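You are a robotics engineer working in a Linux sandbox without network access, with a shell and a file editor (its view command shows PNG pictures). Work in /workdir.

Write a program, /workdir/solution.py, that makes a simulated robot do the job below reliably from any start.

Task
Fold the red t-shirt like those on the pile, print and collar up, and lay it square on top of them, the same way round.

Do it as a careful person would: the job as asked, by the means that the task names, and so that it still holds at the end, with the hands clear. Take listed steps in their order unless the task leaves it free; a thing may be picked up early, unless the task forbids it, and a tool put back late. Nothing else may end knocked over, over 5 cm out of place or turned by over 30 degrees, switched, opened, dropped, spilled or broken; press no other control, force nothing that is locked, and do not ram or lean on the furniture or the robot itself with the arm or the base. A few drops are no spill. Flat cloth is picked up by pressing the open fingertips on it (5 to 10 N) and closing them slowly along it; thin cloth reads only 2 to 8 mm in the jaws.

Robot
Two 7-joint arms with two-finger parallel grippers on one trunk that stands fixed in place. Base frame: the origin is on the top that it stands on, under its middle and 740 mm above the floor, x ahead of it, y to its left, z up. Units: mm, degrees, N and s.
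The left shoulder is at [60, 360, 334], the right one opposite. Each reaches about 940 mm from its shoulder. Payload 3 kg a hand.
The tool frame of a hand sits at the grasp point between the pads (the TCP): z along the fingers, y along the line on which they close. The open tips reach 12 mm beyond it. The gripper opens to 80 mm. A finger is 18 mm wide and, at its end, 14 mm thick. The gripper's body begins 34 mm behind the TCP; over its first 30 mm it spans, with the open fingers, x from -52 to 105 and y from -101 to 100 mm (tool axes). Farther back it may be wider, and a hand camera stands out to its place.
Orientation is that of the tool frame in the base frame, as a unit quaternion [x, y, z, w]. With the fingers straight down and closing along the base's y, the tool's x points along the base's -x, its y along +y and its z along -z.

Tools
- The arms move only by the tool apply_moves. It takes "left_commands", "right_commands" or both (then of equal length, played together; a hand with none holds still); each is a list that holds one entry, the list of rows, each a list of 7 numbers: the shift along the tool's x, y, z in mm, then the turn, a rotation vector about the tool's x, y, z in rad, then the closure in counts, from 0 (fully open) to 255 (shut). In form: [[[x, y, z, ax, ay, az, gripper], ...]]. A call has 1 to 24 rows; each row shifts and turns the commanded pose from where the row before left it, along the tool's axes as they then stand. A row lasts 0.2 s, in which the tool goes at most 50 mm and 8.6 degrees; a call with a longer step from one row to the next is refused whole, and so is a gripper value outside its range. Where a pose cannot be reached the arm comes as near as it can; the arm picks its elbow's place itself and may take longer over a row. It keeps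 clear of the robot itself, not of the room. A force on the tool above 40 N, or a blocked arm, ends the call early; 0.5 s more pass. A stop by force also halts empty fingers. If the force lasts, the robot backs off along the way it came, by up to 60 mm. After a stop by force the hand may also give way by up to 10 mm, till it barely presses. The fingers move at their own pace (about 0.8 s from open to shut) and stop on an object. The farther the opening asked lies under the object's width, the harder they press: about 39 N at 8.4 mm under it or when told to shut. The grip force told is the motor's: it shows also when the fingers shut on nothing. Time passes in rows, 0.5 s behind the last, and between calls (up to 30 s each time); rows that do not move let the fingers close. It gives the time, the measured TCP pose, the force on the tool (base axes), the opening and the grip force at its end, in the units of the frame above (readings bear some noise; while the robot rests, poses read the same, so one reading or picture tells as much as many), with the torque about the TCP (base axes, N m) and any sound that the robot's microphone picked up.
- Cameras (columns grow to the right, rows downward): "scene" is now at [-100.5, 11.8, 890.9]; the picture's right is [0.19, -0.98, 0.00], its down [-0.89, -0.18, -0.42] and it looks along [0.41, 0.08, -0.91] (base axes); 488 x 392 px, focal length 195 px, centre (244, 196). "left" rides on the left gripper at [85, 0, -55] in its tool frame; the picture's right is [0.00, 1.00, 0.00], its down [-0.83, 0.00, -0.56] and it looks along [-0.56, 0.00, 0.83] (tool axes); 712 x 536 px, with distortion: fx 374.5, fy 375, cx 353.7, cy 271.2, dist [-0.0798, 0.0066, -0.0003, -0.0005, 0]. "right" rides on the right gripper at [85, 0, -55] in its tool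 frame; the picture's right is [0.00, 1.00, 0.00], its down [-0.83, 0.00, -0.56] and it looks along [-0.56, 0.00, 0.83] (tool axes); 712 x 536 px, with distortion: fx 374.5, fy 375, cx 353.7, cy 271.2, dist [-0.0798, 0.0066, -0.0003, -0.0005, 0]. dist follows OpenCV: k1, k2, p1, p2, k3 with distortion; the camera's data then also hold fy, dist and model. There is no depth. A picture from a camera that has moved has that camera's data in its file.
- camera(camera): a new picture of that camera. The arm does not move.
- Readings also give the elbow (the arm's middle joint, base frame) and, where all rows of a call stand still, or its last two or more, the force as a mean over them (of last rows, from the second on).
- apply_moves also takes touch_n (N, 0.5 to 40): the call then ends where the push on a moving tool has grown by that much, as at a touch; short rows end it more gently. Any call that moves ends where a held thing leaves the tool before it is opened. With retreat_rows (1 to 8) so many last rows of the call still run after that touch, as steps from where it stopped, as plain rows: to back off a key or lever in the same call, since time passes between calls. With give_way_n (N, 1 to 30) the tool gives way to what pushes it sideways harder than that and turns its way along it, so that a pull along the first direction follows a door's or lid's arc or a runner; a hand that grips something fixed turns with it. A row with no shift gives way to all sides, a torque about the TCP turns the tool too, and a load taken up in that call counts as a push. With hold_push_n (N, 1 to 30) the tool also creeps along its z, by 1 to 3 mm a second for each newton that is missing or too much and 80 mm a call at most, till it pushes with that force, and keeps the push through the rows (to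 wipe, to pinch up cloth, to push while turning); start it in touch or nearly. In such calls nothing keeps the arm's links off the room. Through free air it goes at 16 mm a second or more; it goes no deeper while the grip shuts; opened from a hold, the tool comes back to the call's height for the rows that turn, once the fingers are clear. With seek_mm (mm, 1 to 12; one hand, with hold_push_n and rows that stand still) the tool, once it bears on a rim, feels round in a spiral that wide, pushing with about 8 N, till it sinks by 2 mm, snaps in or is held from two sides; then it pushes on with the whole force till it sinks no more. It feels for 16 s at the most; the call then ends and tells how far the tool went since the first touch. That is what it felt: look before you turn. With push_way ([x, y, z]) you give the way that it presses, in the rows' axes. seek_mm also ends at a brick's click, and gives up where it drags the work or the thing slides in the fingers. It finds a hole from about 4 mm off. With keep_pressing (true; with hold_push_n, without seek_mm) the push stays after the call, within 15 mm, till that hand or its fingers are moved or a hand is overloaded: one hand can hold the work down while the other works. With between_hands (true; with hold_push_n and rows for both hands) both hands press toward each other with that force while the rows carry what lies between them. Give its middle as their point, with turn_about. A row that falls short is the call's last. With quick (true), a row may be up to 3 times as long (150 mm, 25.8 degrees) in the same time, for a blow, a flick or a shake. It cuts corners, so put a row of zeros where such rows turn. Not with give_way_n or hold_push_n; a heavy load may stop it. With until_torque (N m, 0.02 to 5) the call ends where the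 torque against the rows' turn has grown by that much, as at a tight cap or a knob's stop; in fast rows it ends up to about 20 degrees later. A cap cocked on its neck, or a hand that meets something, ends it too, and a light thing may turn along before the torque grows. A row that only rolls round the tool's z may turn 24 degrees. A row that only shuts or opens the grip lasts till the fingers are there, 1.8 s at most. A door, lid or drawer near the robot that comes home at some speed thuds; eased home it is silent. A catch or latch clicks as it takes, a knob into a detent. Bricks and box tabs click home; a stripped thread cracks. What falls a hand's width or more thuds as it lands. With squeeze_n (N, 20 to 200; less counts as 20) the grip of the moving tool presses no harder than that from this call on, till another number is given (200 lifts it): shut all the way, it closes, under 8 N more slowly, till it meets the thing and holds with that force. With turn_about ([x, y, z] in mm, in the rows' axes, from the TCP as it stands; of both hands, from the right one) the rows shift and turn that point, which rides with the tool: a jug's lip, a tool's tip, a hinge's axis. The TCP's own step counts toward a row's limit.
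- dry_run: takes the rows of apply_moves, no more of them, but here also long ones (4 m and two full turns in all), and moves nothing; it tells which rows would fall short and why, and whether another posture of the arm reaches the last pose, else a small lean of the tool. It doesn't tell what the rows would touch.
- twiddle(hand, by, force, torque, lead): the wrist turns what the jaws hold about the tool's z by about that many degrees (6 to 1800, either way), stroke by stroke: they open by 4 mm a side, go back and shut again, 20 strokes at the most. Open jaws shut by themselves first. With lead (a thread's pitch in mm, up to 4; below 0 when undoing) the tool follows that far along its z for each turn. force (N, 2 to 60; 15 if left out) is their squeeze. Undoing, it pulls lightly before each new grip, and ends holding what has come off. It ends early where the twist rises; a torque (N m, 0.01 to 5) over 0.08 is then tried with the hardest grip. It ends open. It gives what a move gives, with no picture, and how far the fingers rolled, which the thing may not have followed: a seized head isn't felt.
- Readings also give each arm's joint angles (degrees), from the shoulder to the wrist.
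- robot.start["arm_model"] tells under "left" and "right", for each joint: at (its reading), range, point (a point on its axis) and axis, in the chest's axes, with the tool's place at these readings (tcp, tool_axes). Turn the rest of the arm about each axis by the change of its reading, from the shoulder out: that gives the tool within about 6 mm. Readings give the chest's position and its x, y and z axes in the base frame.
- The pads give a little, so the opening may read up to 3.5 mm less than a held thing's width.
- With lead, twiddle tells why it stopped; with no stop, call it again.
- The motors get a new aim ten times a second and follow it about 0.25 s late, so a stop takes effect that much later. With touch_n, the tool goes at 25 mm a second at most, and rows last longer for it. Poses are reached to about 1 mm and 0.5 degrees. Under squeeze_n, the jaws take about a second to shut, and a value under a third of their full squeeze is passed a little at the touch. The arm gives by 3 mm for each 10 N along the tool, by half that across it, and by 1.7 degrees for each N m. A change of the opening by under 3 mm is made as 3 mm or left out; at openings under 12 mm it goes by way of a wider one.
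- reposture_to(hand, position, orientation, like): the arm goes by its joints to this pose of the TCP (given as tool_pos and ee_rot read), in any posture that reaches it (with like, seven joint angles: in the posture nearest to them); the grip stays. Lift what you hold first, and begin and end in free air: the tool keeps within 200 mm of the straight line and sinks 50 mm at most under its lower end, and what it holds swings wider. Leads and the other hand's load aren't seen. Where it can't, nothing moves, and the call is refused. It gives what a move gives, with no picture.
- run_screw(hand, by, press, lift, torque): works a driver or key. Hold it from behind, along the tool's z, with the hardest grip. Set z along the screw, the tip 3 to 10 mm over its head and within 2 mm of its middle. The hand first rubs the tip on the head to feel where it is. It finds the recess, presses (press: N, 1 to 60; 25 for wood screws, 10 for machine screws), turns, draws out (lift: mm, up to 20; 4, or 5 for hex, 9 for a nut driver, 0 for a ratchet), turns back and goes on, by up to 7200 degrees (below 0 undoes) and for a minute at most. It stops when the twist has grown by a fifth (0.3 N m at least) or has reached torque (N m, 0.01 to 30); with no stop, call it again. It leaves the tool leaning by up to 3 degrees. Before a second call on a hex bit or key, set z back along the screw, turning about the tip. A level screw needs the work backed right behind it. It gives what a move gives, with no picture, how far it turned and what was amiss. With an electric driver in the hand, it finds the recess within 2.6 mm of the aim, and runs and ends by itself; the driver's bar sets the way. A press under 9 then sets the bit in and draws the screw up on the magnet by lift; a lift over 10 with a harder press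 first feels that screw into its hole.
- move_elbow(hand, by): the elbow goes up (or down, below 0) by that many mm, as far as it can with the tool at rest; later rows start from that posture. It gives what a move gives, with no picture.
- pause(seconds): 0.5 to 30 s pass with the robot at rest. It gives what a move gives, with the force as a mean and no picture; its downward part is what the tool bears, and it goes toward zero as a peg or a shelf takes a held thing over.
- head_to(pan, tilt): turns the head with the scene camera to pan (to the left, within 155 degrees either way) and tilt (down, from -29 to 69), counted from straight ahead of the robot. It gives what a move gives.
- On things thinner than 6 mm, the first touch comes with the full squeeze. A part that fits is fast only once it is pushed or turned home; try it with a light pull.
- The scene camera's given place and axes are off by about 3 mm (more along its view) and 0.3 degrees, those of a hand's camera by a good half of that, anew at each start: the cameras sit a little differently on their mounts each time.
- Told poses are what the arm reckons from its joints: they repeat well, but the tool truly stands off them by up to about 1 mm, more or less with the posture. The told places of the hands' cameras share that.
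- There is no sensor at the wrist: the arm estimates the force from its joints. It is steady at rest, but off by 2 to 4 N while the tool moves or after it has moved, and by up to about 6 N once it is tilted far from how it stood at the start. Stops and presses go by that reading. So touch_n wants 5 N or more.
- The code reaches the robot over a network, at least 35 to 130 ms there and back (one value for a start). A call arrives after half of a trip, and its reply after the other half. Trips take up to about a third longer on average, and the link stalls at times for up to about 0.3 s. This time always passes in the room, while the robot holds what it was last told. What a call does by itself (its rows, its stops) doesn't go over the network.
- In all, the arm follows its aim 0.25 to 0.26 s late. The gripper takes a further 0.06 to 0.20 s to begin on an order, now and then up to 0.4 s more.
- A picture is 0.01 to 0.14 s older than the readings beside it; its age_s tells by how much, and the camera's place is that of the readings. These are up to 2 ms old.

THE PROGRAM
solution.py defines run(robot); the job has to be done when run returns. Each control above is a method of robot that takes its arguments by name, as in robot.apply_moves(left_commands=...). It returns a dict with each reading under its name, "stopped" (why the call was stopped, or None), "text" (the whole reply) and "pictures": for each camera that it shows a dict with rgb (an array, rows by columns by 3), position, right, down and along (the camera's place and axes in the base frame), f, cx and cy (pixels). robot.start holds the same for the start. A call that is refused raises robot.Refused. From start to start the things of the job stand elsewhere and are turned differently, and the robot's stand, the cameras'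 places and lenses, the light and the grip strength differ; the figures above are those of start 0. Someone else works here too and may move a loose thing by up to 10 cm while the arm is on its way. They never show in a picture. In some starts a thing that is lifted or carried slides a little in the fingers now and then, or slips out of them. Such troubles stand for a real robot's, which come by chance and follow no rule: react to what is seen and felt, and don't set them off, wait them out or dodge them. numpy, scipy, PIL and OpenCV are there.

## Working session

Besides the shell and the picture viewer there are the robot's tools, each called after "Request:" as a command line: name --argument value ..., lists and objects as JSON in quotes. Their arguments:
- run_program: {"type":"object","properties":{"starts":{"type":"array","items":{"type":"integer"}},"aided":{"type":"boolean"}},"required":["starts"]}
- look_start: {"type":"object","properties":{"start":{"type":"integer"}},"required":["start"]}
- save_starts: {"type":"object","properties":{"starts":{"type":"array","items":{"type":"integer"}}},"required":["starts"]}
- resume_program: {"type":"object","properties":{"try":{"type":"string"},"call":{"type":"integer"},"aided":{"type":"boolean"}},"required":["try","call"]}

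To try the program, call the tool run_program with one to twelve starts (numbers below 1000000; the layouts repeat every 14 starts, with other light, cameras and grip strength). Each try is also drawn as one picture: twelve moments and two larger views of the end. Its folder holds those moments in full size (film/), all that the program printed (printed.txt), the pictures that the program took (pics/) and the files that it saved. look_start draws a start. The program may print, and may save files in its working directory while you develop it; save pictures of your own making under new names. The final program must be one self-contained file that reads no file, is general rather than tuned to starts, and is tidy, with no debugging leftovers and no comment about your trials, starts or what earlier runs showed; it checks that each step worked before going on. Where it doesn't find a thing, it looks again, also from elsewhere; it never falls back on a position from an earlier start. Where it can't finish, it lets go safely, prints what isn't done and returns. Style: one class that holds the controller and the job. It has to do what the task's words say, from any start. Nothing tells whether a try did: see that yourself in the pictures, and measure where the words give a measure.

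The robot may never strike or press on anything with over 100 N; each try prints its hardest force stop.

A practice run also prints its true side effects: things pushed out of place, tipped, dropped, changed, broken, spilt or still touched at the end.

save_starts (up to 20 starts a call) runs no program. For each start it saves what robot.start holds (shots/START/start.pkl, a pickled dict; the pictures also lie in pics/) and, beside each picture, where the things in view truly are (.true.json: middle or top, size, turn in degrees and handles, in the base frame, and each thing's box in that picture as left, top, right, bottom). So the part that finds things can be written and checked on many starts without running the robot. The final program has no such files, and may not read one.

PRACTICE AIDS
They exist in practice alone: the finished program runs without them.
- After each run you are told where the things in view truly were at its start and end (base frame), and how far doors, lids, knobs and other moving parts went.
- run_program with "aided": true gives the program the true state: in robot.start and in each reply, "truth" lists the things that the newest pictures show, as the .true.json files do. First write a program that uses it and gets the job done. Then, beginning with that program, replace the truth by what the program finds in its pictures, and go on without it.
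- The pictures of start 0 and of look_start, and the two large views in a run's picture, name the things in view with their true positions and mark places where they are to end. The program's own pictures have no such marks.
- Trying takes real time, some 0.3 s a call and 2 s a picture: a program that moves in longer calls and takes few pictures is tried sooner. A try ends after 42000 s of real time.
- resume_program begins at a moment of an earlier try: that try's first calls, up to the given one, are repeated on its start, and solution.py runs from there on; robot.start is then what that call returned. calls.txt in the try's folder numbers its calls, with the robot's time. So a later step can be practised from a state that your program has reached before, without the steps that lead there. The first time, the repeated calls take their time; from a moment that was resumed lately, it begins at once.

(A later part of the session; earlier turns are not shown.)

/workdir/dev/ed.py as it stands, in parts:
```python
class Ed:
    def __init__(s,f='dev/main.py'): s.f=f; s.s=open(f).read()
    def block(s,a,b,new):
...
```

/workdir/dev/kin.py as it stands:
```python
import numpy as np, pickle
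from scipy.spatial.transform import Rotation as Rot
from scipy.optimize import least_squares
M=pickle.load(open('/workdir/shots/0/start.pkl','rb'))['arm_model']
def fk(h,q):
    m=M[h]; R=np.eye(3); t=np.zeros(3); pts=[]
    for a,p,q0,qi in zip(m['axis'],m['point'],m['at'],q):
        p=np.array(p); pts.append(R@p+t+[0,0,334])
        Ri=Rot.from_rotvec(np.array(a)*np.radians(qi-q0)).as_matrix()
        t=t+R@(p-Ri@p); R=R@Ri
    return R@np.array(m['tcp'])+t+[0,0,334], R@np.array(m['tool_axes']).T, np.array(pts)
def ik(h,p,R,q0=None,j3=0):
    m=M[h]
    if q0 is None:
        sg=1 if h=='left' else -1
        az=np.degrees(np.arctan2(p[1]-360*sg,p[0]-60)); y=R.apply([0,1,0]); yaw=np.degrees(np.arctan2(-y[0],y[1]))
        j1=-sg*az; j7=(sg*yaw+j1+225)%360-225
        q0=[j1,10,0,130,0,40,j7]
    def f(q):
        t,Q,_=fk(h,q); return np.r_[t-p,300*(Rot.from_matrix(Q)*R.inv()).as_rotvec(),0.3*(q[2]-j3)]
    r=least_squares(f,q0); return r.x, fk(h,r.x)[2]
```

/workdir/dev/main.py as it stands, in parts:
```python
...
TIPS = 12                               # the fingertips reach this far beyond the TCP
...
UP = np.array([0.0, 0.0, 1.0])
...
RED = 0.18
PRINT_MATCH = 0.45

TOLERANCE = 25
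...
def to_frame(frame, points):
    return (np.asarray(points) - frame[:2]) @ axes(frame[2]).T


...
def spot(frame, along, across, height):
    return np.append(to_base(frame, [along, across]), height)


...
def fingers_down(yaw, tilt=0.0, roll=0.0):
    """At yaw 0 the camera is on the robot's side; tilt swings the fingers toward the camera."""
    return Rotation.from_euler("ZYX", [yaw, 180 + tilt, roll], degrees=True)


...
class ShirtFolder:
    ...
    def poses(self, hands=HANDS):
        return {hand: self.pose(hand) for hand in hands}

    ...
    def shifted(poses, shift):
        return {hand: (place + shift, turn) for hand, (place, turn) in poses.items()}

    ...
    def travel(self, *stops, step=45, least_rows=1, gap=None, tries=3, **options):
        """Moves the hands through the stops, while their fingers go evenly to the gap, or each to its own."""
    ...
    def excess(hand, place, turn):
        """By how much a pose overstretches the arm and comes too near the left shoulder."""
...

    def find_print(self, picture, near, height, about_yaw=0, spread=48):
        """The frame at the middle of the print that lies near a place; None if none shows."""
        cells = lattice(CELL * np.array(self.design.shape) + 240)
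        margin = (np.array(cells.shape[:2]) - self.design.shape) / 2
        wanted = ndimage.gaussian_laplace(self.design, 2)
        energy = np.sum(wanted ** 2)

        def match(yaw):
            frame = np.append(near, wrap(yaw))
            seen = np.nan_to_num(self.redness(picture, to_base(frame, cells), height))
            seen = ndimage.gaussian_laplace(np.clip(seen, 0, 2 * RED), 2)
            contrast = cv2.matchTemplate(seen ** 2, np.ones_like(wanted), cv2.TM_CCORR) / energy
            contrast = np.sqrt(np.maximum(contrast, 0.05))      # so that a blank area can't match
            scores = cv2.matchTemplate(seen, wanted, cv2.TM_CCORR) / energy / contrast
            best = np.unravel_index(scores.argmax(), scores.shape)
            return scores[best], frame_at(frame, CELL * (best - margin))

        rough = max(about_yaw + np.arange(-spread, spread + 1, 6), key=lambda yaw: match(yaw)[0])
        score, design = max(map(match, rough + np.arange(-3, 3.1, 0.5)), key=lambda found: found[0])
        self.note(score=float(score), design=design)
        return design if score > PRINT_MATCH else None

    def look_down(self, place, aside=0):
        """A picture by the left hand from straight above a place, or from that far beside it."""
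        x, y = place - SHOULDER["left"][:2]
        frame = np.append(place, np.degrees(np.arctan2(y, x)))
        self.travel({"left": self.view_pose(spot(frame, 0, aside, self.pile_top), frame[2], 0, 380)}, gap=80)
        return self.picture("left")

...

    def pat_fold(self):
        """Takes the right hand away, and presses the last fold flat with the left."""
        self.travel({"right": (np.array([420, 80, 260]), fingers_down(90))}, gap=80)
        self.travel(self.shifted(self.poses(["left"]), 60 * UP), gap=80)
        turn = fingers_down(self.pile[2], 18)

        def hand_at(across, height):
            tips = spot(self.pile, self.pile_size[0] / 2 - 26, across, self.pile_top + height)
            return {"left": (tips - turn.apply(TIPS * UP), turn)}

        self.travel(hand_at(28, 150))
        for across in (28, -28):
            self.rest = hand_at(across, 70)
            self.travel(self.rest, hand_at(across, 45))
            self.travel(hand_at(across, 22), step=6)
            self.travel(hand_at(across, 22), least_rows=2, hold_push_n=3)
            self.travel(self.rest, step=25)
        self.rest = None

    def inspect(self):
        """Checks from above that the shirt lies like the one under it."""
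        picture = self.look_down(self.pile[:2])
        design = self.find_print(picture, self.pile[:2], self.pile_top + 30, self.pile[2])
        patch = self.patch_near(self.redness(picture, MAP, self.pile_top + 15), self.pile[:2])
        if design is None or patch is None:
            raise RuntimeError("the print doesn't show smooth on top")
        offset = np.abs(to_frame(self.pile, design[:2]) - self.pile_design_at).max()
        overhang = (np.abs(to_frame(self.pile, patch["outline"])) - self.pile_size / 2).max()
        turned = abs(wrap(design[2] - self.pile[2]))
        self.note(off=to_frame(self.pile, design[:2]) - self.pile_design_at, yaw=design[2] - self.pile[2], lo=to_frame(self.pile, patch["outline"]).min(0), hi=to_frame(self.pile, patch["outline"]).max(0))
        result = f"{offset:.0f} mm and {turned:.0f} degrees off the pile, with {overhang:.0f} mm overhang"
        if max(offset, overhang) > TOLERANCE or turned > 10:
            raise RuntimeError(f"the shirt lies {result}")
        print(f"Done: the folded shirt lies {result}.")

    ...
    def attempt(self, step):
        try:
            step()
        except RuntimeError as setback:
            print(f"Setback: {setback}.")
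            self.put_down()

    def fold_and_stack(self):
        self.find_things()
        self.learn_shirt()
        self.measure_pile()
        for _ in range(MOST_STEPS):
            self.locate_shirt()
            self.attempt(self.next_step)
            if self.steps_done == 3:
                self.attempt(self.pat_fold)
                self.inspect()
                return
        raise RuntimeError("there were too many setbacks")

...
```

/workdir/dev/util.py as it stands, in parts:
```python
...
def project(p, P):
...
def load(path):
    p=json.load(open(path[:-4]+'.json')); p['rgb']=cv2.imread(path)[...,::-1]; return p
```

```bash
cd /workdir && python3 - <<'E'
import sys; sys.path.insert(0,'dev')
from kin import *
from main import *
np.set_printoptions(precision=0,suppress=True,linewidth=200)
PILES=[(288,529,-14),(304,461,-13),(403,420,24),(315,447,8),(292,472,32),(324,521,-8),(371,461,-3),(376,391,-26),(337,457,-8),(364,357,9),(327,459,-29),(438,259,-3),(367,382,33),(383,417,-3)]
for i,p in enumerate(PILES):
    p=np.array(p,float)
    out=[]
    for tilt in (25,32,38):
        turn=fingers_down(p[2],tilt)
        for h in (70,):
            pl=spot(p,-60,0,55+h)-turn.apply(TIPS*UP)
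            q,pts=ik('left',pl,turn)
            out.append(f"{tilt}: j4 {q[3]:.0f} j6 {q[5]:.0f} ex {ShirtFolder.excess('left',pl,turn)}")
    print(i,' | '.join(out))
E
cat runs/083_start11210/calls.txt | cut -c1-140 | sed -n 70,95p
```

```text
0 25: j4 171 j6 47 ex [0. 0. 0. 0. 0.] | 32: j4 168 j6 53 ex [0. 0. 0. 0. 0.] | 38: j4 164 j6 58 ex [0. 0. 0. 0. 0.]
1 25: j4 174 j6 50 ex [0. 0. 0. 0. 0.] | 32: j4 170 j6 56 ex [0. 0. 0. 0. 0.] | 38: j4 166 j6 61 ex [0. 0. 0. 0. 0.]
2 25: j4 158 j6 53 ex [0. 0. 0. 0. 0.] | 32: j4 153 j6 61 ex [0. 0. 0. 0. 0.] | 38: j4 149 j6 67 ex [0. 0. 0. 0. 0.]
3 25: j4 172 j6 53 ex [0. 0. 0. 0. 0.] | 32: j4 167 j6 59 ex [0. 0. 0. 0. 0.] | 38: j4 163 j6 64 ex [0. 0. 0. 0. 0.]
4 25: j4 174 j6 54 ex [0. 0. 0. 0. 0.] | 32: j4 169 j6 59 ex [0. 0. 0. 0. 0.] | 38: j4 165 j6 64 ex [0. 0. 0. 0. 0.]
5 25: j4 166 j6 49 ex [0. 0. 0. 0. 0.] | 32: j4 162 j6 56 ex [0. 0. 0. 0. 0.] | 38: j4 158 j6 61 ex [0. 0. 0. 0. 0.]
6 25: j4 162 j6 52 ex [0. 0. 0. 0. 0.] | 32: j4 157 j6 59 ex [0. 0. 0. 0. 0.] | 38: j4 153 j6 65 ex [0. 0. 0. 0. 0.]
7 25: j4 164 j6 51 ex [0. 0. 0. 0. 0.] | 32: j4 160 j6 57 ex [0. 0. 0. 0. 0.] | 38: j4 156 j6 63 ex [0. 0. 0. 0. 0.]
8 25: j4 168 j6 51 ex [0. 0. 0. 0. 0.] | 32: j4 164 j6 58 ex [0. 0. 0. 0. 0.] | 38: j4 160 j6 63 ex [0. 0. 0. 0. 0.]
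9 25: j4 166 j6 53 ex [0. 0. 0. 0. 0.] | 32: j4 161 j6 59 ex [0. 0. 0. 0. 0.] | 38: j4 157 j6 65 ex [0. 0. 0. 0. 0.]
10 25: j4 171 j6 47 ex [0. 0. 0. 0. 0.] | 32: j4 167 j6 53 ex [0. 0. 0. 0. 0.] | 38: j4 164 j6 59 ex [0. 0. 0. 0. 0.]
11 25: j4 150 j6 55 ex [0. 0. 0. 0. 0.] | 32: j4 145 j6 63 ex [0. 0. 0. 0. 0.] | 38: j4 141 j6 69 ex [0. 0. 0. 0. 0.]
12 25: j4 166 j6 51 ex [0. 0. 0. 0. 0.] | 32: j4 161 j6 58 ex [0. 0. 0. 0. 0.] | 38: j4 157 j6 63 ex [0. 0. 0. 0. 0.]
13 25: j4 162 j6 53 ex [0. 0. 0. 0. 0.] | 32: j4 157 j6 60 ex [0. 0. 0. 0. 0.] | 38: j4 153 j6 66 ex [0. 0. 0. 0. 0.]
70 126.0 s apply_moves
71 127.2 s pause
72 131.3 s apply_moves
73 131.4 s camera
74 137.1 s apply_moves
75 138.3 s apply_moves
76 143.6 s apply_moves
77 144.8 s apply_moves
78 146.0 s apply_moves
79 148.4 s apply_moves
80 149.4 s apply_moves
81 152.7 s apply_moves
82 153.9 s apply_moves
83 155.3 s apply_moves
84 156.3 s apply_moves
85 157.3 s apply_moves
86 158.7 s apply_moves
87 160.1 s apply_moves
88 161.1 s apply_moves
89 162.1 s apply_moves
90 164.1 s apply_moves
91 164.2 s camera
```

```bash
cd /workdir && cp dev/main.py dev/main_083.py && python3 - <<'E'
s=open('dev/main.py').read()
a=s.index('    def pat_fold(self):'); b=s.index('    def inspect(self):')
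s=s[:a]+'''    def pat(self, places, tilt, gap=80):
        """Presses the left fingertips lightly on the laid shirt, and opens them from the gap as they press."""
        turn = fingers_down(self.pile[2], tilt)

        def hand_at(place, height):
            return {"left": (spot(self.pile, *place, self.pile_top + height) - turn.apply(TIPS * UP), turn)}

        self.travel(hand_at(places[0], 150))
        for place in places:
            self.rest = hand_at(place, 70)
            self.travel(self.rest, hand_at(place, 45), gap=gap)
            self.travel(hand_at(place, 22), step=6)
            self.travel(hand_at(place, 22), least_rows=2 + (80 - gap) // 10, gap=80, hold_push_n=3)
            self.travel(self.rest, step=25)
        self.rest = None

    def flatten_fold(self):
        """Takes the right hand away, and presses the last fold flat with the left."""
        self.travel({"right": (np.array([420, 80, 260]), fingers_down(90))}, gap=80)
        self.travel(self.shifted(self.poses(["left"]), 60 * UP), gap=80)
        self.pat([(self.pile_size[0] / 2 - 26, across) for across in (28, -28)], 18)

    def smooth_top(self):
        """If wrinkles distort the print, spreads the top layer outward from its middle line."""
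        picture = self.look_down(self.pile[:2])
        if self.find_print(picture, self.pile[:2], self.pile_top + 30, self.pile[2], least=SMOOTH_MATCH) is None:
            self.pat([(along, 0) for along in (40, -10, -60)], 33, gap=50)

'''+s[b:]
s=s.replace('''PRINT_MATCH = 0.45
''','''PRINT_MATCH = 0.45      # likeness to the flat shirt's print, from which it counts as found
SMOOTH_MATCH = 0.6      # and as smooth
''')
s=s.replace('about_yaw=0, spread=48):','about_yaw=0, spread=48, least=PRINT_MATCH):').replace('return design if score > PRINT_MATCH else None','return design if score > least else None')
s=s.replace('''                self.attempt(self.pat_fold)
''','''                self.attempt(self.flatten_fold)
                self.attempt(self.smooth_top)
''')
open('dev/main.py','w').write(s)
E
cat dev/main.py dev/hooks.py > solution.py; echo "SMOOTH_MATCH=2" >> solution.py; python3 -c "import solution"
```

```text
(no output)
```

Request:
run_program --starts '[11200,11201,11203,11204,11205,11210,11202,11208]' --aided true

```text
start 11200: the program ran to its end; ended at 200 s after 118 calls; force stops 1, the hardest at 52 N; side effects: none; picture: runs/091_start11200/film.png
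truly, at the start (base frame, mm): red t-shirt middle [326.0, 57.0, 2.0], its own corners (two of the hem, then the upper outer ends) [[576.0, -80.0, 2.0], [536.0, 250.0, 2.0], [182.0, 294.0, 3.0], [242.0, -207.0, 3.0]], the middle of its top edge [125.0, 33.0, 2.0], 100% lying open; folded red t-shirt middle [289.0, 529.0, 52.0], turned 76.0 degrees; folded red t-shirt middle [288.0, 542.0, 31.0], turned 77.0 degrees; folded red t-shirt middle [281.0, 536.0, 10.0], turned 74.0 degrees
truly, at the end (base frame, mm): red t-shirt middle [301.0, 527.0, 75.0], its own corners (two of the hem, then the upper outer ends) [[211.0, 539.0, 68.0], [225.0, 547.0, 71.0], [247.0, 486.0, 77.0], [249.0, 527.0, 73.0]], the middle of its top edge [195.0, 572.0, 64.0], 27% lying open; folded red t-shirt middle [289.0, 529.0, 52.0], turned 76.0 degrees; folded red t-shirt middle [288.0, 542.0, 31.0], turned 77.0 degrees; folded red t-shirt middle [281.0, 536.0, 10.0], turned 74.0 degrees

start 11201: the program ran to its end; ended at 189 s after 106 calls; force stops 0; side effects: none; picture: runs/091_start11201/film.png
truly, at the start (base frame, mm): red t-shirt middle [312.0, -3.0, 2.0], its own corners (two of the hem, then the upper outer ends) [[565.0, -135.0, 2.0], [518.0, 195.0, 2.0], [163.0, 231.0, 2.0], [234.0, -269.0, 3.0]], the middle of its top edge [111.0, -31.0, 2.0], 100% lying open
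truly, at the end (base frame, mm): red t-shirt middle [317.0, 459.0, 74.0], its own corners (two of the hem, then the upper outer ends) [[229.0, 471.0, 76.0], [246.0, 481.0, 78.0], [253.0, 418.0, 76.0], [273.0, 466.0, 68.0]], the middle of its top edge [209.0, 486.0, 64.0], 27% lying open; folded red t-shirt middle [304.0, 461.0, 52.0], turned 77.0 degrees; folded red t-shirt middle [303.0, 475.0, 31.0], turned 78.0 degrees; folded red t-shirt middle [297.0, 468.0, 10.0], turned 76.0 degrees

start 11203: the program ran to its end; ended at 221 s after 127 calls; force stops 0; side effects: none; picture: runs/091_start11203/film.png
truly, at the start (base frame, mm): red t-shirt middle [312.0, -2.0, 2.0], its own corners (two of the hem, then the upper outer ends) [[548.0, -162.0, 2.0], [538.0, 171.0, 2.0], [190.0, 247.0, 3.0], [205.0, -258.0, 3.0]], the middle of its top edge [109.0, -8.0, 2.0], 100% lying open; folded red t-shirt middle [315.0, 447.0, 52.0], turned 98.0 degrees
truly, at the end (base frame, mm): red t-shirt middle [327.0, 455.0, 74.0], its own corners (two of the hem, then the upper outer ends) [[240.0, 423.0, 69.0], [250.0, 457.0, 69.0], [280.0, 405.0, 77.0], [285.0, 444.0, 72.0]], the middle of its top edge [218.0, 459.0, 64.0], 27% lying open; folded red t-shirt middle [315.0, 447.0, 52.0], turned 98.0 degrees; folded red t-shirt middle [309.0, 448.0, 31.0], turned 99.0 degrees; folded red t-shirt middle [304.0, 441.0, 10.0], turned 97.0 degrees

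start 11204: the program ran to its end; ended at 170 s after 106 calls; force stops 0; side effects: none; picture: runs/091_start11204/film.png
truly, at the start (base frame, mm): red t-shirt middle [279.0, 17.0, 2.0], its own corners (two of the hem, then the upper outer ends) [[547.0, -81.0, 2.0], [458.0, 240.0, 2.0], [101.0, 230.0, 3.0], [236.0, -256.0, 3.0]], the middle of its top edge [84.0, -37.0, 2.0], 100% lying open; folded red t-shirt middle [292.0, 472.0, 52.0], turned 122.0 degrees; folded red t-shirt middle [285.0, 472.0, 10.0], turned 120.0 degrees
truly, at the end (base frame, mm): red t-shirt middle [312.0, 481.0, 75.0], its own corners (two of the hem, then the upper outer ends) [[256.0, 423.0, 70.0], [222.0, 454.0, 70.0], [295.0, 426.0, 82.0], [283.0, 463.0, 67.0]], the middle of its top edge [213.0, 421.0, 64.0], 28% lying open; folded red t-shirt middle [293.0, 472.0, 52.0], turned 122.0 degrees; folded red t-shirt middle [287.0, 480.0, 31.0], turned 123.0 degrees; folded red t-shirt middle [285.0, 472.0, 10.0], turned 120.0 degrees

start 11205: the program ran to its end; ended at 180 s after 106 calls; force stops 0; side effects: none; picture: runs/091_start11205/film.png
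truly, at the start (base frame, mm): red t-shirt middle [286.0, 2.0, 2.0], its own corners (two of the hem, then the upper outer ends) [[533.0, -141.0, 2.0], [500.0, 191.0, 2.0], [147.0, 242.0, 3.0], [196.0, -260.0, 3.0]], the middle of its top edge [84.0, -17.0, 2.0], 100% lying open; folded red t-shirt middle [324.0, 521.0, 52.0], turned 82.0 degrees; folded red t-shirt middle [321.0, 533.0, 31.0], turned 83.0 degrees; folded red t-shirt middle [315.0, 530.0, 10.0], turned 81.0 degrees
truly, at the end (base frame, mm): red t-shirt middle [333.0, 518.0, 73.0], its own corners (two of the hem, then the upper outer ends) [[240.0, 506.0, 72.0], [249.0, 560.0, 72.0], [274.0, 473.0, 76.0], [269.0, 542.0, 69.0]], the middle of its top edge [226.0, 534.0, 64.0], 28% lying open; folded red t-shirt middle [324.0, 521.0, 52.0], turned 82.0 degrees; folded red t-shirt middle [321.0, 533.0, 31.0], turned 83.0 degrees; folded red t-shirt middle [315.0, 530.0, 10.0], turned 81.0 degrees

start 11210: the program ran to its end; ended at 181 s after 106 calls; force stops 0; side effects: none; picture: runs/091_start11210/film.png
truly, at the start (base frame, mm): red t-shirt middle [288.0, -27.0, 2.0], its own corners (two of the hem, then the upper outer ends) [[558.0, -118.0, 2.0], [460.0, 200.0, 2.0], [105.0, 181.0, 3.0], [253.0, -302.0, 3.0]], the middle of its top edge [94.0, -86.0, 2.0], 100% lying open; folded red t-shirt middle [327.0, 459.0, 52.0], turned 61.0 degrees; folded red t-shirt middle [329.0, 463.0, 31.0], turned 62.0 degrees; folded red t-shirt middle [322.0, 460.0, 10.0], turned 59.0 degrees
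truly, at the end (base frame, mm): red t-shirt middle [340.0, 462.0, 75.0], its own corners (two of the hem, then the upper outer ends) [[262.0, 494.0, 68.0], [271.0, 512.0, 69.0], [268.0, 457.0, 80.0], [309.0, 459.0, 73.0]], the middle of its top edge [257.0, 530.0, 64.0], 27% lying open; folded red t-shirt middle [327.0, 459.0, 52.0], turned 61.0 degrees; folded red t-shirt middle [329.0, 463.0, 31.0], turned 62.0 degrees; folded red t-shirt middle [322.0, 460.0, 10.0], turned 59.0 degrees

start 11202: the program ran to its end; ended at 177 s after 105 calls; force stops 0; side effects: none; picture: runs/091_start11202/film.png
truly, at the start (base frame, mm): red t-shirt middle [282.0, -34.0, 2.0], its own corners (two of the hem, then the upper outer ends) [[530.0, -174.0, 2.0], [494.0, 157.0, 2.0], [141.0, 205.0, 3.0], [197.0, -296.0, 2.0]], the middle of its top edge [80.0, -56.0, 2.0], 100% lying open; folded red t-shirt middle [403.0, 420.0, 52.0], turned 114.0 degrees; folded red t-shirt middle [397.0, 430.0, 31.0], turned 115.0 degrees; folded red t-shirt middle [394.0, 420.0, 10.0], turned 113.0 degrees
truly, at the end (base frame, mm): red t-shirt middle [414.0, 423.0, 75.0], its own corners (two of the hem, then the upper outer ends) [[345.0, 351.0, 65.0], [346.0, 408.0, 69.0], [381.0, 362.0, 76.0], [384.0, 398.0, 72.0]], the middle of its top edge [306.0, 388.0, 66.0], 29% lying open; folded red t-shirt middle [403.0, 420.0, 52.0], turned 114.0 degrees; folded red t-shirt middle [397.0, 430.0, 31.0], turned 115.0 degrees; folded red t-shirt middle [394.0, 420.0, 10.0], turned 113.0 degrees

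start 11208: the program ran to its end; ended at 186 s after 106 calls; force stops 0; side effects: none; picture: runs/091_start11208/film.png
truly, at the start (base frame, mm): red t-shirt middle [289.0, -25.0, 2.0], its own corners (two of the hem, then the upper outer ends) [[523.0, -188.0, 2.0], [518.0, 145.0, 2.0], [170.0, 225.0, 3.0], [178.0, -279.0, 3.0]], the middle of its top edge [86.0, -28.0, 2.0], 100% lying open; folded red t-shirt middle [337.0, 457.0, 52.0], turned 82.0 degrees; folded red t-shirt middle [335.0, 469.0, 31.0], turned 83.0 degrees; folded red t-shirt middle [329.0, 466.0, 10.0], turned 80.0 degrees
truly, at the end (base frame, mm): red t-shirt middle [349.0, 452.0, 74.0], its own corners (two of the hem, then the upper outer ends) [[250.0, 424.0, 71.0], [268.0, 494.0, 72.0], [305.0, 403.0, 76.0], [306.0, 474.0, 69.0]], the middle of its top edge [237.0, 468.0, 64.0], 26% lying open; folded red t-shirt middle [337.0, 456.0, 52.0], turned 82.0 degrees; folded red t-shirt middle [335.0, 469.0, 31.0], turned 83.0 degrees; folded red t-shirt middle [329.0, 466.0, 10.0], turned 80.0 degrees
```

```bash
cd /workdir; for d in runs/091_*; do echo == $d; grep -E "Setback|Done|Not done|TEXT" $d/printed.txt | cut -c1-200; grep "NOTE score" $d/printed.txt | tail -2 | cut -c1-60; grep -E "pat:" $d/printed.txt | grep OFF | cut -c1-170; done; K=2 python3 dev/ev.py 091 >/dev/null; cp /tmp/e.png /tmp/e2.png; python3 dev/ev.py 091; python3 -c "
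import cv2,numpy as np
a=cv2.imread('/tmp/e2.png');b=cv2.imread('/tmp/e.png')
cv2.imwrite('/tmp/e3.png',np.vstack([a[:400],b[:400],a[400:],b[400:]]))"
```

```text
== runs/091_start11200
TEXT press_on:212 stopped in row 2 (left hand): the force on the tool passed its limit at 52 N (the readings are from after the stop); the commanded pose is now the measured one
Setback: stopped in row 2 (left hand): the force on the tool passed its limit at 52 N (the readings are from after the stop); the commanded pose is now the measured one.
Done: the folded shirt lies 12 mm and 4 degrees off the pile, with 9 mm overhang.
  NOTE score=0.78 design=[319.8 529.1 -16.5]
  NOTE score=0.82 design=[318.3 528.7 -18. ]
[185.9 2317s] pat:655 n5 l: [330,518,88] OFF[-2,0,-3],1 F[-2,1,3] g79.7 j[-48,8,25,152,-28,53,-13] ex164 | 
[191.2 2469s] pat:655 n5 l: [281,531,88] OFF[-2,1,-3],0 F[0,2,4] g79.7 j[-50,2,22,160,-31,48,-16] ex139 | 
[196.6 2594s] pat:655 n5 l: [233,543,87] OFF[-2,0,-4],0 F[-2,0,3] g79.4 j[-53,-2,18,166,-35,44,-18] ex119 | 
== runs/091_start11201
Done: the folded shirt lies 8 mm and 0 degrees off the pile, with 9 mm overhang.
  NOTE score=0.85 design=[336.6 451.4 -11.5]
  NOTE score=0.8 design=[337.1 453.8 -12.5]
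== runs/091_start11202
Done: the folded shirt lies 11 mm and 4 degrees off the pile, with 11 mm overhang.
  NOTE score=0.78 design=[427.8 432.4  21. ]
  NOTE score=0.77 design=[426.  433.   20.5]
== runs/091_start11203
TEXT pinch:227 stopped in row 4 (left hand): the held thing left the tool; the commanded pose is now the measured one
Setback: stopped in row 4 (left hand): the held thing left the tool; the commanded pose is now the measured one.
Done: the folded shirt lies 15 mm and 7 degrees off the pile, with 19 mm overhang.
  NOTE score=0.56 design=[347.3 460.1   2. ]
  NOTE score=0.56 design=[347.5 461.1   1. ]
[212.6 2642s] pat:655 n5 l: [316,445,88] OFF[3,0,3],0 F[0,-1,3] g79.6 j[-38,4,21,157,-7,52,-2] ex155 | 
== runs/091_start11204
Done: the folded shirt lies 1 mm and 2 degrees off the pile, with 16 mm overhang.
  NOTE score=0.82 design=[328.7 483.4  30.5]
  NOTE score=0.79 design=[328.9 483.1  30. ]
== runs/091_start11205
Done: the folded shirt lies 7 mm and 0 degrees off the pile, with 13 mm overhang.
  NOTE score=0.59 design=[356.2 515.   -8. ]
  NOTE score=0.71 design=[354.6 514.3  -7. ]
== runs/091_start11208
Done: the folded shirt lies 5 mm and 0 degrees off the pile, with 11 mm overhang.
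  NOTE score=0.59 design=[371.2 446.9  -7. ]
  NOTE score=0.7 design=[369.8 447.7  -8.5]
== runs/091_start11210
Done: the folded shirt lies 15 mm and 6 degrees off the pile, with 15 mm overhang.
  NOTE score=0.83 design=[357.9 448.3 -33. ]
  NOTE score=0.67 design=[358.8 451.5 -35.5]
091_start11200 corners [[112,86,73],[-91,103,67],[-94,-80,72],[108,-81,80]] hem [[-78,-9],[-66,2]] neck [-102,19] mid [12,1] top 97 0.27
091_start11201 corners [[113,86,65],[-100,86,87],[-80,-103,64],[108,-83,86]] hem [[-75,-7],[-61,6]] neck [-98,3] mid [13,1] top 92 0.27
091_start11202 corners [[106,-90,79],[111,80,75],[-92,103,69],[-96,-86,72]] hem [[-81,-39],[-57,12]] neck [-102,10] mid [11,-2] top 97 0.29
091_start11203 corners [[109,-74,75],[115,83,77],[-83,112,72],[-91,-80,82]] hem [[-78,-13],[-63,19]] neck [-94,25] mid [13,6] top 94 0.27
091_start11204 corners [[117,-84,77],[116,87,73],[-86,95,70],[-89,-91,70]] hem [[-57,-22],[-70,22]] neck [-95,-1] mid [21,-2] top 96 0.28
091_start11205 corners [[112,84,72],[-97,89,80],[-77,-103,60],[113,-72,76]] hem [[-81,-27],[-80,28]] neck [-99,-1] mid [9,-2] top 92 0.28
091_start11208 corners [[103,86,82],[-97,82,88],[-84,-98,88],[111,-77,76]] hem [[-82,-44],[-74,28]] neck [-101,-2] mid [12,-2] top 101 0.26
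091_start11210 corners [[111,85,76],[-86,108,66],[-95,-71,75],[108,-75,75]] hem [[-74,-1],[-75,19]] neck [-96,28] mid [10,9] top 99 0.27
```

View /tmp/e3.png

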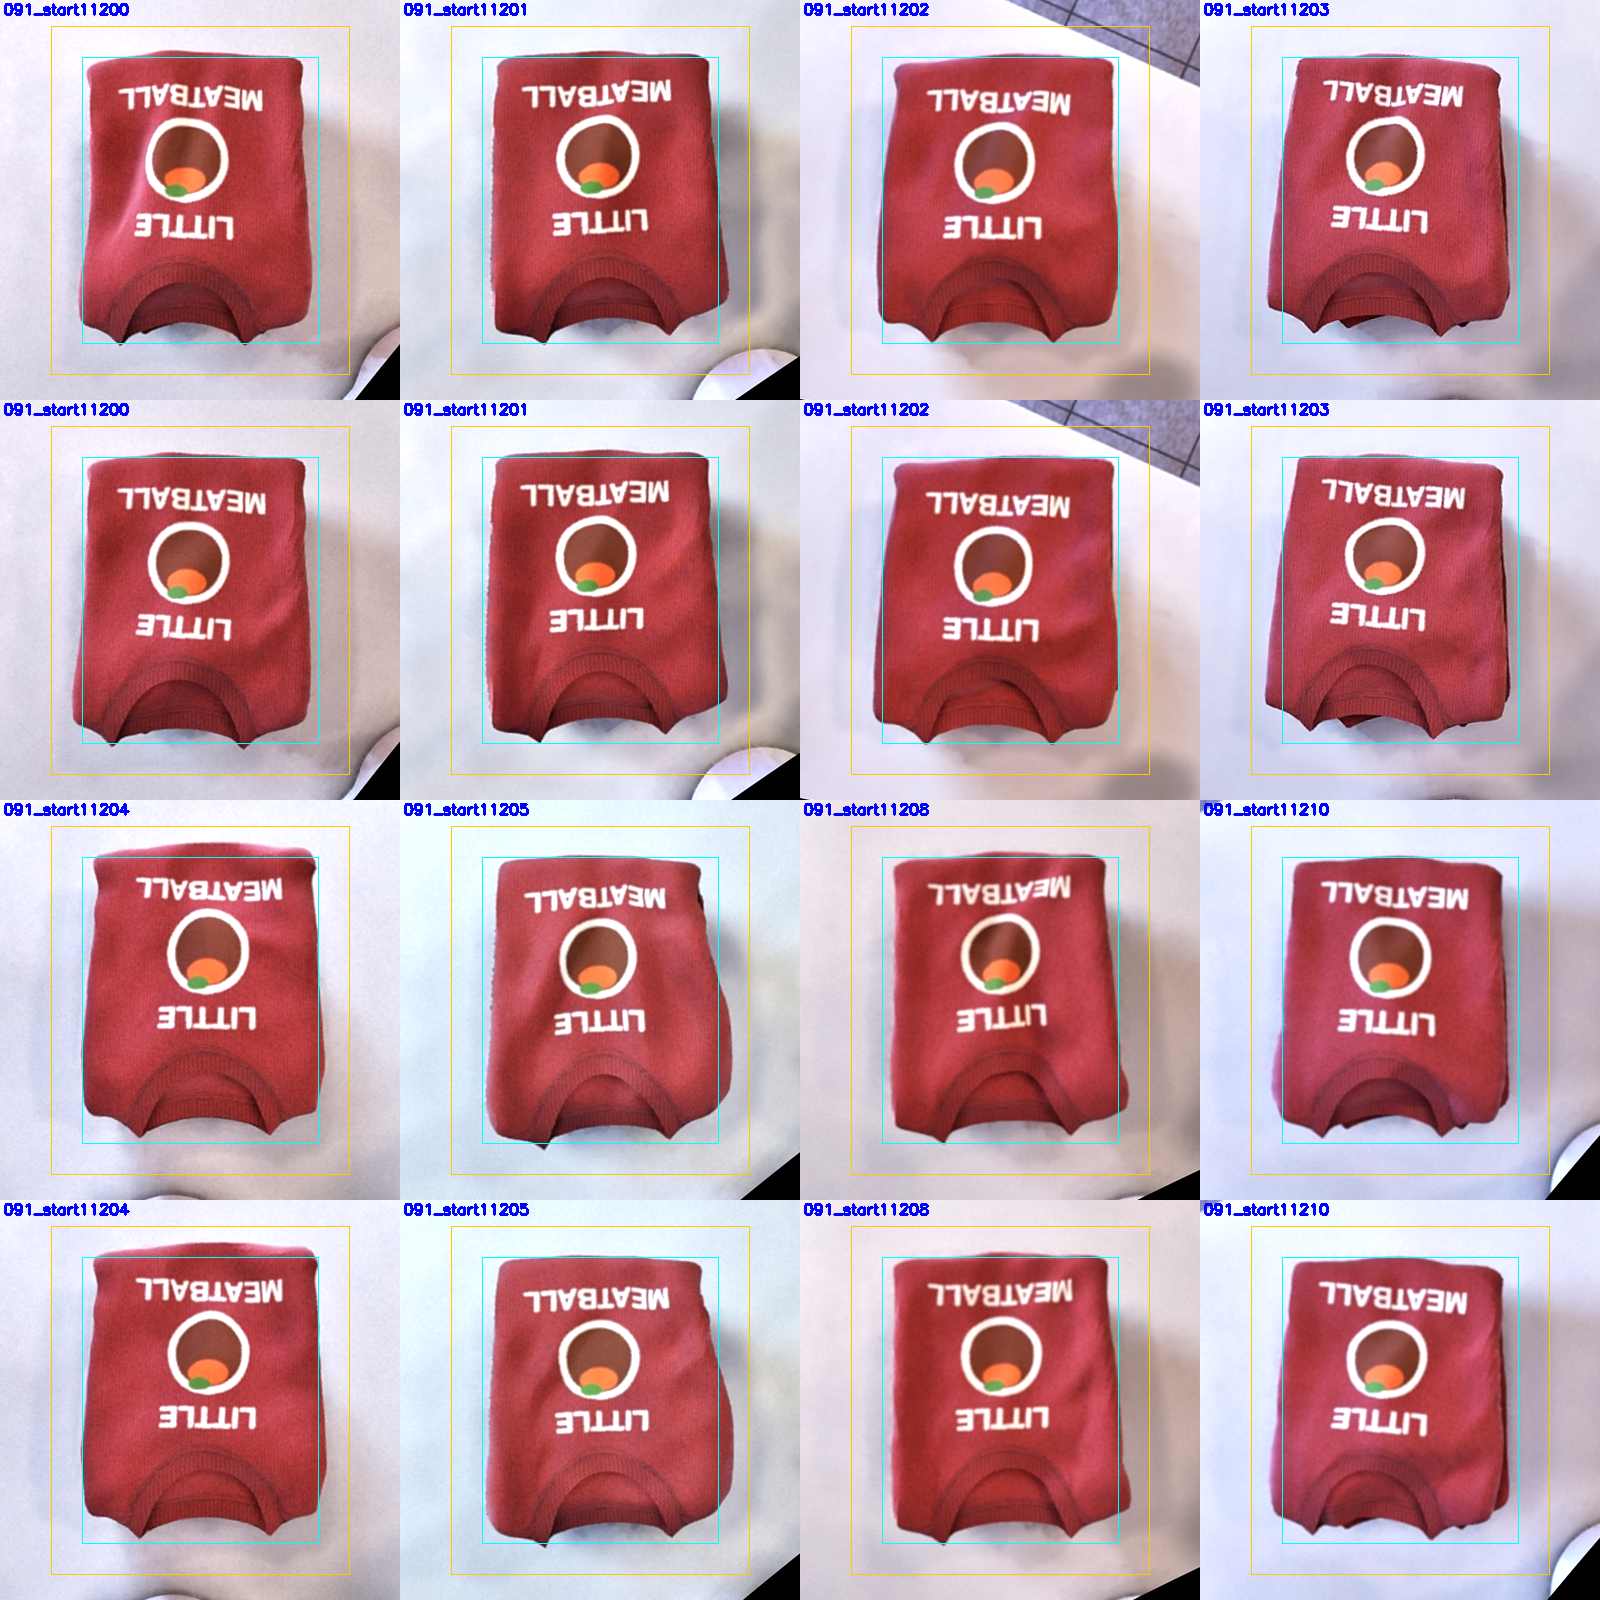

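```bash
cd /workdir && cat > dev/hang.py <<'E'
import sys,glob,re,ast; sys.path.insert(0,'dev')
import numpy as np
from main import to_frame
PILES=[(288,529,-14),(304,461,-13),(403,420,24),(315,447,8),(292,472,32),(324,521,-8),(371,461,-3),(376,391,-26),(337,457,-8),(364,357,9),(327,459,-29),(438,259,-3),(367,382,33),(383,417,-3)]
A=[]
for d in sorted(glob.glob('runs/*_start*')):
    if int(d[5:8])<int(sys.argv[1]): continue
    try: L=open(d+'/printed.txt').read().splitlines()
    except: continue
    n=int(d.split('start')[1]); fr=np.array(PILES[n%14],float)
    ii=[i for i,l in enumerate(L) if 'lift_by_middle' in l and i+1<len(L) and L[i+1].startswith("   truth scene {'name': 'red") and ' r: ' in l]
    if not ii: continue
    i=ii[-1]
    l=np.array(ast.literal_eval(re.search(r'l: (\[.*?\])',L[i]).group(1)),float); r=np.array(ast.literal_eval(re.search(r'r: (\[.*?\])',L[i]).group(1)),float)
    if l[2]<200: continue
    t=ast.literal_eval(L[i+1][L[i+1].index('{'):])
    dd=l-r; hf=np.array([*(l+r)[:2]/2,np.degrees(np.arctan2(-dd[0],dd[1]))])
    T=[ast.literal_eval(x[x.index('{'):]) for x in L[i+2:] if x.startswith("   truth left {'name': 'red")]
    B=[ast.literal_eval(x[x.index('{'):]) for x in L[:i] if x.startswith("   truth") and "'name': 'red" in x]
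    if not T or 'neck' not in t: continue
    h=to_frame(hf,t['neck'][:2]); e=to_frame(fr,T[0]['neck'][:2]); b=to_frame(hf,B[-1]['neck'][:2])
    print(d[5:],'L',n%14,'yaw',fr[2],'flat',b[1].round(),'hang',h.round(),t['neck'][2],'end',e.round())
    A.append([b[1],h[1],fr[2],e[1]])
A=np.array(A); print(A.mean(0),A.std(0)); print(np.corrcoef(A.T).round(2))
E
python3 dev/hang.py 30; sed -n 208,214p dev/main.py; grep -B3 -A3 "52 N" runs/091_start11200/printed.txt | cut -c1-260 | head -14
```

```text
036_start0 L 0 yaw -14.0 flat 18.0 hang [-1. -9.] 47 end [-95. -15.]
036_start11 L 11 yaw -3.0 flat 6.0 hang [-39.  -2.] 43 end [-103.    2.]
036_start12 L 12 yaw 33.0 flat 6.0 hang [-23.   6.] 43 end [-104.   15.]
    def press_on(self, poses):
        """Comes down gently to the poses, which are on the cloth, and presses the fingertips on it."""
        self.rest = self.shifted(poses, 10 * UP)
        self.travel(*[self.shifted(poses, height * UP) for height in (35, 20, 10, 5, 3, 2, 1, 0)])
        self.travel(self.poses(), least_rows=2, hold_push_n=7)

    def approach(self, poses, gap):
   truth scene {'name': 'red t-shirt','centre': [326,57,2],'corners': [[576,-80,2],[536,250,2],[182,294,3],[242,-207,3]],'top_z': 9,'own_corners': [[576,-80,2],[536,250,2],[182,294,3],[242,-207,3]],'lies_open': 1.0,'neck': [125,33,2]}
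  NOTE astray=[0. 0. 0. 0.]
[34.1 57s] press_on:211 n8 l: [247,46,15] F[1,2,1] g80.0 j[51,20,2,158,-23,2,-96] ex174 | r: [509,78,15] F[3,-1,4] g80.0 j[38,43,6,107,-9,30,-137] ex271 | 
[35.6 103s] press_on:212 n2 l: [248,46,15] F[1,0,2] g80.0 j[52,20,2,158,-23,2,-96] ex174 | r: [510,79,15] F[2,-2,1] g80.0 j[38,43,6,107,-9,30,-137] ex271 | stopped in row 2 (left hand): the force on the tool passed its limit at 52 N (the readings are from afte
TEXT press_on:212 stopped in row 2 (left hand): the force on the tool passed its limit at 52 N (the readings are from after the stop); the commanded pose is now the measured one
Setback: stopped in row 2 (left hand): the force on the tool passed its limit at 52 N (the readings are from after the stop); the commanded pose is now the measured one.
[36.4 121s] put_down:255 n1 l: [247,47,24] F[0,0,-2] g80.0 j[50,18,4,158,-23,4,-97] ex170 | r: [509,79,23] F[2,-3,0] g80.0 j[38,42,7,107,-8,32,-137] ex269 | 
[37.2 121s] let_go:245 n1 l: [247,47,23] F[-1,0,-2] g80.0 j[50,18,4,158,-23,4,-97] ex170 | r: [509,79,23] F[2,-3,0] g80.0 j[38,42,7,107,-8,32,-137] ex269 | 
[38.3 123s] let_go:248 n3 l: [247,46,93] F[1,2,-4] g80.0 j[36,2,23,162,-3,16,-112] ex112 | r: [509,78,94] F[0,-1,0] g80.0 j[36,33,9,109,-8,38,-138] ex248 | Traceback (most recent call last):
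  File "/workdir/dev/hang.py", line 14, in <module>
    l=np.array(ast.literal_eval(re.search(r'l: (\[.*?\])',L[i]).group(1)),float); r=np.array(ast.literal_eval(re.search(r'r: (\[.*?\])',L[i]).group(1)),float)
                                ^^^^^^^^^^^^^^^^^^^^^^^^^^^^^^^^^^^^^
AttributeError: 'NoneType' object has no attribute 'group'
```

```bash
cd /workdir && sed -i "s/and ' r: ' in l\]/and ' r: ' in l and ' l: ' in l]/" dev/hang.py && python3 dev/hang.py 37
```

```text
037_start0 L 0 yaw -14.0 flat 4.0 hang [-16.  -8.] 50 end [-90.  -1.]
037_start1 L 1 yaw -13.0 flat 7.0 hang [-23.   4.] 42 end [-100.   -2.]
037_start2 L 2 yaw 24.0 flat 2.0 hang [-11.  -2.] 47 end [-108.  236.]
037_start3 L 3 yaw 8.0 flat 11.0 hang [-11.  14.] 48 end [-79.  24.]
037_start5 L 5 yaw -8.0 flat -8.0 hang [-20.  -4.] 42 end [-92.   5.]
037_start6 L 6 yaw -3.0 flat -1.0 hang [-26.  18.] 47 end [-97.  18.]
037_start7 L 7 yaw -26.0 flat 2.0 hang [-10.   8.] 41 end [-103.    8.]
037_start8 L 8 yaw -8.0 flat 16.0 hang [-27.  10.] 41 end [-104.    5.]
037_start9 L 9 yaw 9.0 flat 4.0 hang [-20.   0.] 41 end [-100.   -2.]
065_start2801 L 1 yaw -13.0 flat -1.0 hang [-15.  -1.] 40 end [-106.    0.]
065_start2808 L 8 yaw -8.0 flat 9.0 hang [-26.   7.] 42 end [-105.    3.]
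065_start5600 L 0 yaw -14.0 flat 4.0 hang [-20.   0.] 44 end [-98.   4.]
065_start5603 L 3 yaw 8.0 flat -4.0 hang [-26.  -1.] 40 end [-106.    5.]
065_start5605 L 5 yaw -8.0 flat 1.0 hang [-4.  3.] 48 end [-95.  -3.]
065_start5609 L 9 yaw 9.0 flat -1.0 hang [-23.   1.] 41 end [-101.    6.]
065_start5610 L 10 yaw -29.0 flat 3.0 hang [-19.   6.] 48 end [-97.   7.]
065_start5611 L 11 yaw -3.0 flat 8.0 hang [-22.   8.] 44 end [-100.    5.]
065_start5612 L 12 yaw 33.0 flat -0.0 hang [-26.  16.] 45 end [-98.  29.]
065_start70006 L 6 yaw -3.0 flat 3.0 hang [-51.   7.] 50 end [-102.   15.]
065_start70011 L 11 yaw -3.0 flat 1.0 hang [-31.  -3.] 44 end [-106.   -2.]
066_start2802 L 2 yaw 24.0 flat 0.0 hang [-26.  12.] 44 end [-102.   28.]
066_start2804 L 4 yaw 32.0 flat -2.0 hang [-27.  -1.] 42 end [-99.   3.]
066_start2807 L 7 yaw -26.0 flat 0.0 hang [-27.  -2.] 42 end [-96.   3.]
066_start2810 L 10 yaw -29.0 flat 2.0 hang [-29.   5.] 43 end [-101.    3.]
066_start2812 L 12 yaw 33.0 flat 13.0 hang [-26.  -1.] 40 end [-106.    9.]
066_start2813 L 13 yaw -3.0 flat -8.0 hang [-33.   6.] 44 end [-100.   12.]
080_start2813 L 13 yaw -3.0 flat 1.0 hang [-32.  15.] 46 end [-97.  12.]
080_start5612 L 12 yaw 33.0 flat 7.0 hang [-30.   9.] 42 end [-97.  20.]
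080_start8400 L 0 yaw -14.0 flat -2.0 hang [-30.   8.] 42 end [-97.   8.]
080_start8401 L 1 yaw -13.0 flat -12.0 hang [-22.   3.] 43 end [-100.    2.]
080_start8402 L 2 yaw 24.0 flat 8.0 hang [-33.   8.] 45 end [-102.    9.]
080_start8403 L 3 yaw 8.0 flat 5.0 hang [-20.   0.] 39 end [-99.   9.]
080_start8404 L 4 yaw 32.0 flat 4.0 hang [-26.   8.] 50 end [-96.   6.]
080_start8406 L 6 yaw -3.0 flat -3.0 hang [-34.  -8.] 50 end [-89.  -8.]
080_start8407 L 7 yaw -26.0 flat -6.0 hang [-21.  -1.] 40 end [-102.   -7.]
080_start8409 L 9 yaw 9.0 flat 0.0 hang [-13.  10.] 43 end [-100.   10.]
080_start8410 L 10 yaw -29.0 flat -0.0 hang [-14.  10.] 44 end [-99.   8.]
080_start8411 L 11 yaw -3.0 flat -11.0 hang [-19.   2.] 43 end [-100.    6.]
091_start11200 L 0 yaw -14.0 flat 7.0 hang [-36.   8.] 43 end [-95.  14.]
091_start11201 L 1 yaw -13.0 flat 0.0 hang [-24.   2.] 43 end [-98.   0.]
091_start11202 L 2 yaw 24.0 flat -4.0 hang [-46.  12.] 47 end [-99.   7.]
091_start11203 L 3 yaw 8.0 flat -0.0 hang [-26.  14.] 45 end [-94.  19.]
091_start11204 L 4 yaw 32.0 flat -8.0 hang [-39.  -5.] 53 end [-93.  -1.]
091_start11205 L 5 yaw -8.0 flat -2.0 hang [-20.  -2.] 41 end [-102.   -0.]
091_start11208 L 8 yaw -8.0 flat 2.0 hang [-24.   3.] 44 end [-100.   -2.]
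091_start11210 L 10 yaw -29.0 flat 9.0 hang [-27.  21.] 48 end [-94.  17.]
[ 1.25635542  4.79673714 -0.52173913 11.8987878 ] [ 5.80696105  6.78555119 18.90334584 34.4871804 ]
[[1.   0.28 0.05 0.08]
 [0.28 1.   0.04 0.04]
 [0.05 0.04 1.   0.27]
 [0.08 0.04 0.27 1.  ]]
```

```bash
cd /workdir && cat >> dev/hang.py <<'E'
A=A[np.abs(A[:,3])<60]
X=np.c_[np.ones(len(A)),A[:,1],A[:,2]]; c=np.linalg.lstsq(X,A[:,3],rcond=None)[0]; print(c,A[:,3].std(),(A[:,3]-X@c).std())
E
python3 dev/hang.py 37 | tail -1; python3 dev/edges.py 080 083 091; ls runs/091_start11210/pics | tail -8
```

```text
[2.56321453 0.90742534 0.13255865] 8.393191854597463 4.9257231685020715
084_scene.json
084_scene.png
091_scene.json
091_scene.png
113_left.json
113_left.png
130_left.json
130_left.pngTraceback (most recent call last):
  File "/workdir/dev/edges.py", line 8, in <module>
    p=dict(load(sorted(glob.glob(d+'/pics/*left.png'))[-1]),camera='left')
                ~~~~~~~~~~~~~~~~~~~~~~~~~~~~~~~~~~~~~~^^^^
IndexError: list index out of range
```

```bash
cd /workdir && python3 dev/edges.py 091; ls runs/083_start11210/pics | wc -l; cat dev/util.py | head -40; python3 - <<'E'
import glob,cv2,numpy as np,sys
sys.path.insert(0,'dev')
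from util import *
ims=[]
for d in sorted(glob.glob('runs/091_*')):
    f=sorted(glob.glob(d+'/pics/*scene.png'))[-1]
    p=load(f); uv=project(p,np.array([[385.,-70,150]]))[0].astype(int)
    im=cv2.imread(f)[uv[1]-45:uv[1]+45,uv[0]-45:uv[0]+45]
    ims.append(cv2.resize(im,None,fx=4,fy=4,interpolation=cv2.INTER_CUBIC))
cv2.imwrite('/tmp/h.png',np.vstack([np.hstack(ims[:4]),np.hstack(ims[4:])]))
E
```

```text
 11200 L0  L/R 102 -88 fold 90 -84 along -117 118 size 190x235 strip 171 172 182
 11201 L1  L/R 91 -102 fold 87 -88 along -112 120 size 192x232 strip 171 172 171
 11202 L2  L/R 101 -94 fold 89 -90 along -113 115 size 195x229 strip 176 177 183
 11203 L3  L/R 108 -87 fold 92 -81 along -109 117 size 195x226 strip 170 171 182
 11204 L4  L/R 94 -101 fold 85 -95 along -107 127 size 196x234 strip 176 177 180
 11205 L5  L/R 90 -106 fold 84 -87 along -115 115 size 196x230 strip 171 168 171
 11208 L8  L/R 86 -105 fold 83 -89 along -114 118 size 191x233 strip 166 170 178
 11210 L10 L/R 103 -87 fold 91 -81 along -108 114 size 190x222 strip 170 168 168
[  97.   -96.2   87.6  -86.8 -111.9  118.1  193.2  230.   171.2  171.9  176.8]
[7.2 7.6 3.1 4.3 3.4 3.9 2.5 4.1 2.8 3.3 5.5]
0
import numpy as np, cv2, pickle, json
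def project(p, P):
    d=np.asarray(P,float)-np.asarray(p['position'])
    z=d@np.asarray(p['along']); x=d@np.asarray(p['right'])/z; y=d@np.asarray(p['down'])/z
    if p.get('dist') is not None:
        k1,k2,p1,p2,k3=p['dist']; r=x*x+y*y; k=1+k1*r+k2*r*r+k3*r**3
        x,y=x*k+2*p1*x*y+p2*(r+2*x*x), y*k+p1*(r+2*y*y)+2*p2*x*y
    u=p['cx']+p['f']*x; v=p['cy']+p.get('fy',p['f'])*y
    u=np.where(z>1,u,-1e4)
    return np.stack([u,v],-1)
def top(p,z=0,x0=-150,x1=750,y0=-650,y1=850,s=1.0,grid=True):
    xs=np.arange(x1,x0,-s); ys=np.arange(y1,y0,-s)
    X,Y=np.meshgrid(xs,ys,indexing='ij')
    uv=project(p,np.stack([X,Y,X*0+z],-1)).astype(np.float32)
    im=cv2.remap(np.ascontiguousarray(p['rgb'][...,::-1]),uv[...,0],uv[...,1],cv2.INTER_CUBIC)
    if grid:
        o=im.copy()
        for x in range(-100,800,100):
            r=int((x1-x)/s); cv2.line(o,(0,r),(im.shape[1],r),(255,255,0),1); cv2.putText(im,str(x),(2,r-2),0,.4,(255,0,0),1)
        for y in range(-600,900,100):
            c=int((y1-y)/s); cv2.line(o,(c,0),(c,im.shape[0]),(255,255,0),1); cv2.putText(im,str(y),(c+2,12),0,.4,(255,0,0),1)
        im=cv2.addWeighted(im,.7,o,.3,0)
    return im
def load(path):
    p=json.load(open(path[:-4]+'.json')); p['rgb']=cv2.imread(path)[...,::-1]; return pls: cannot access 'runs/083_start11210/pics': No such file or directory
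```

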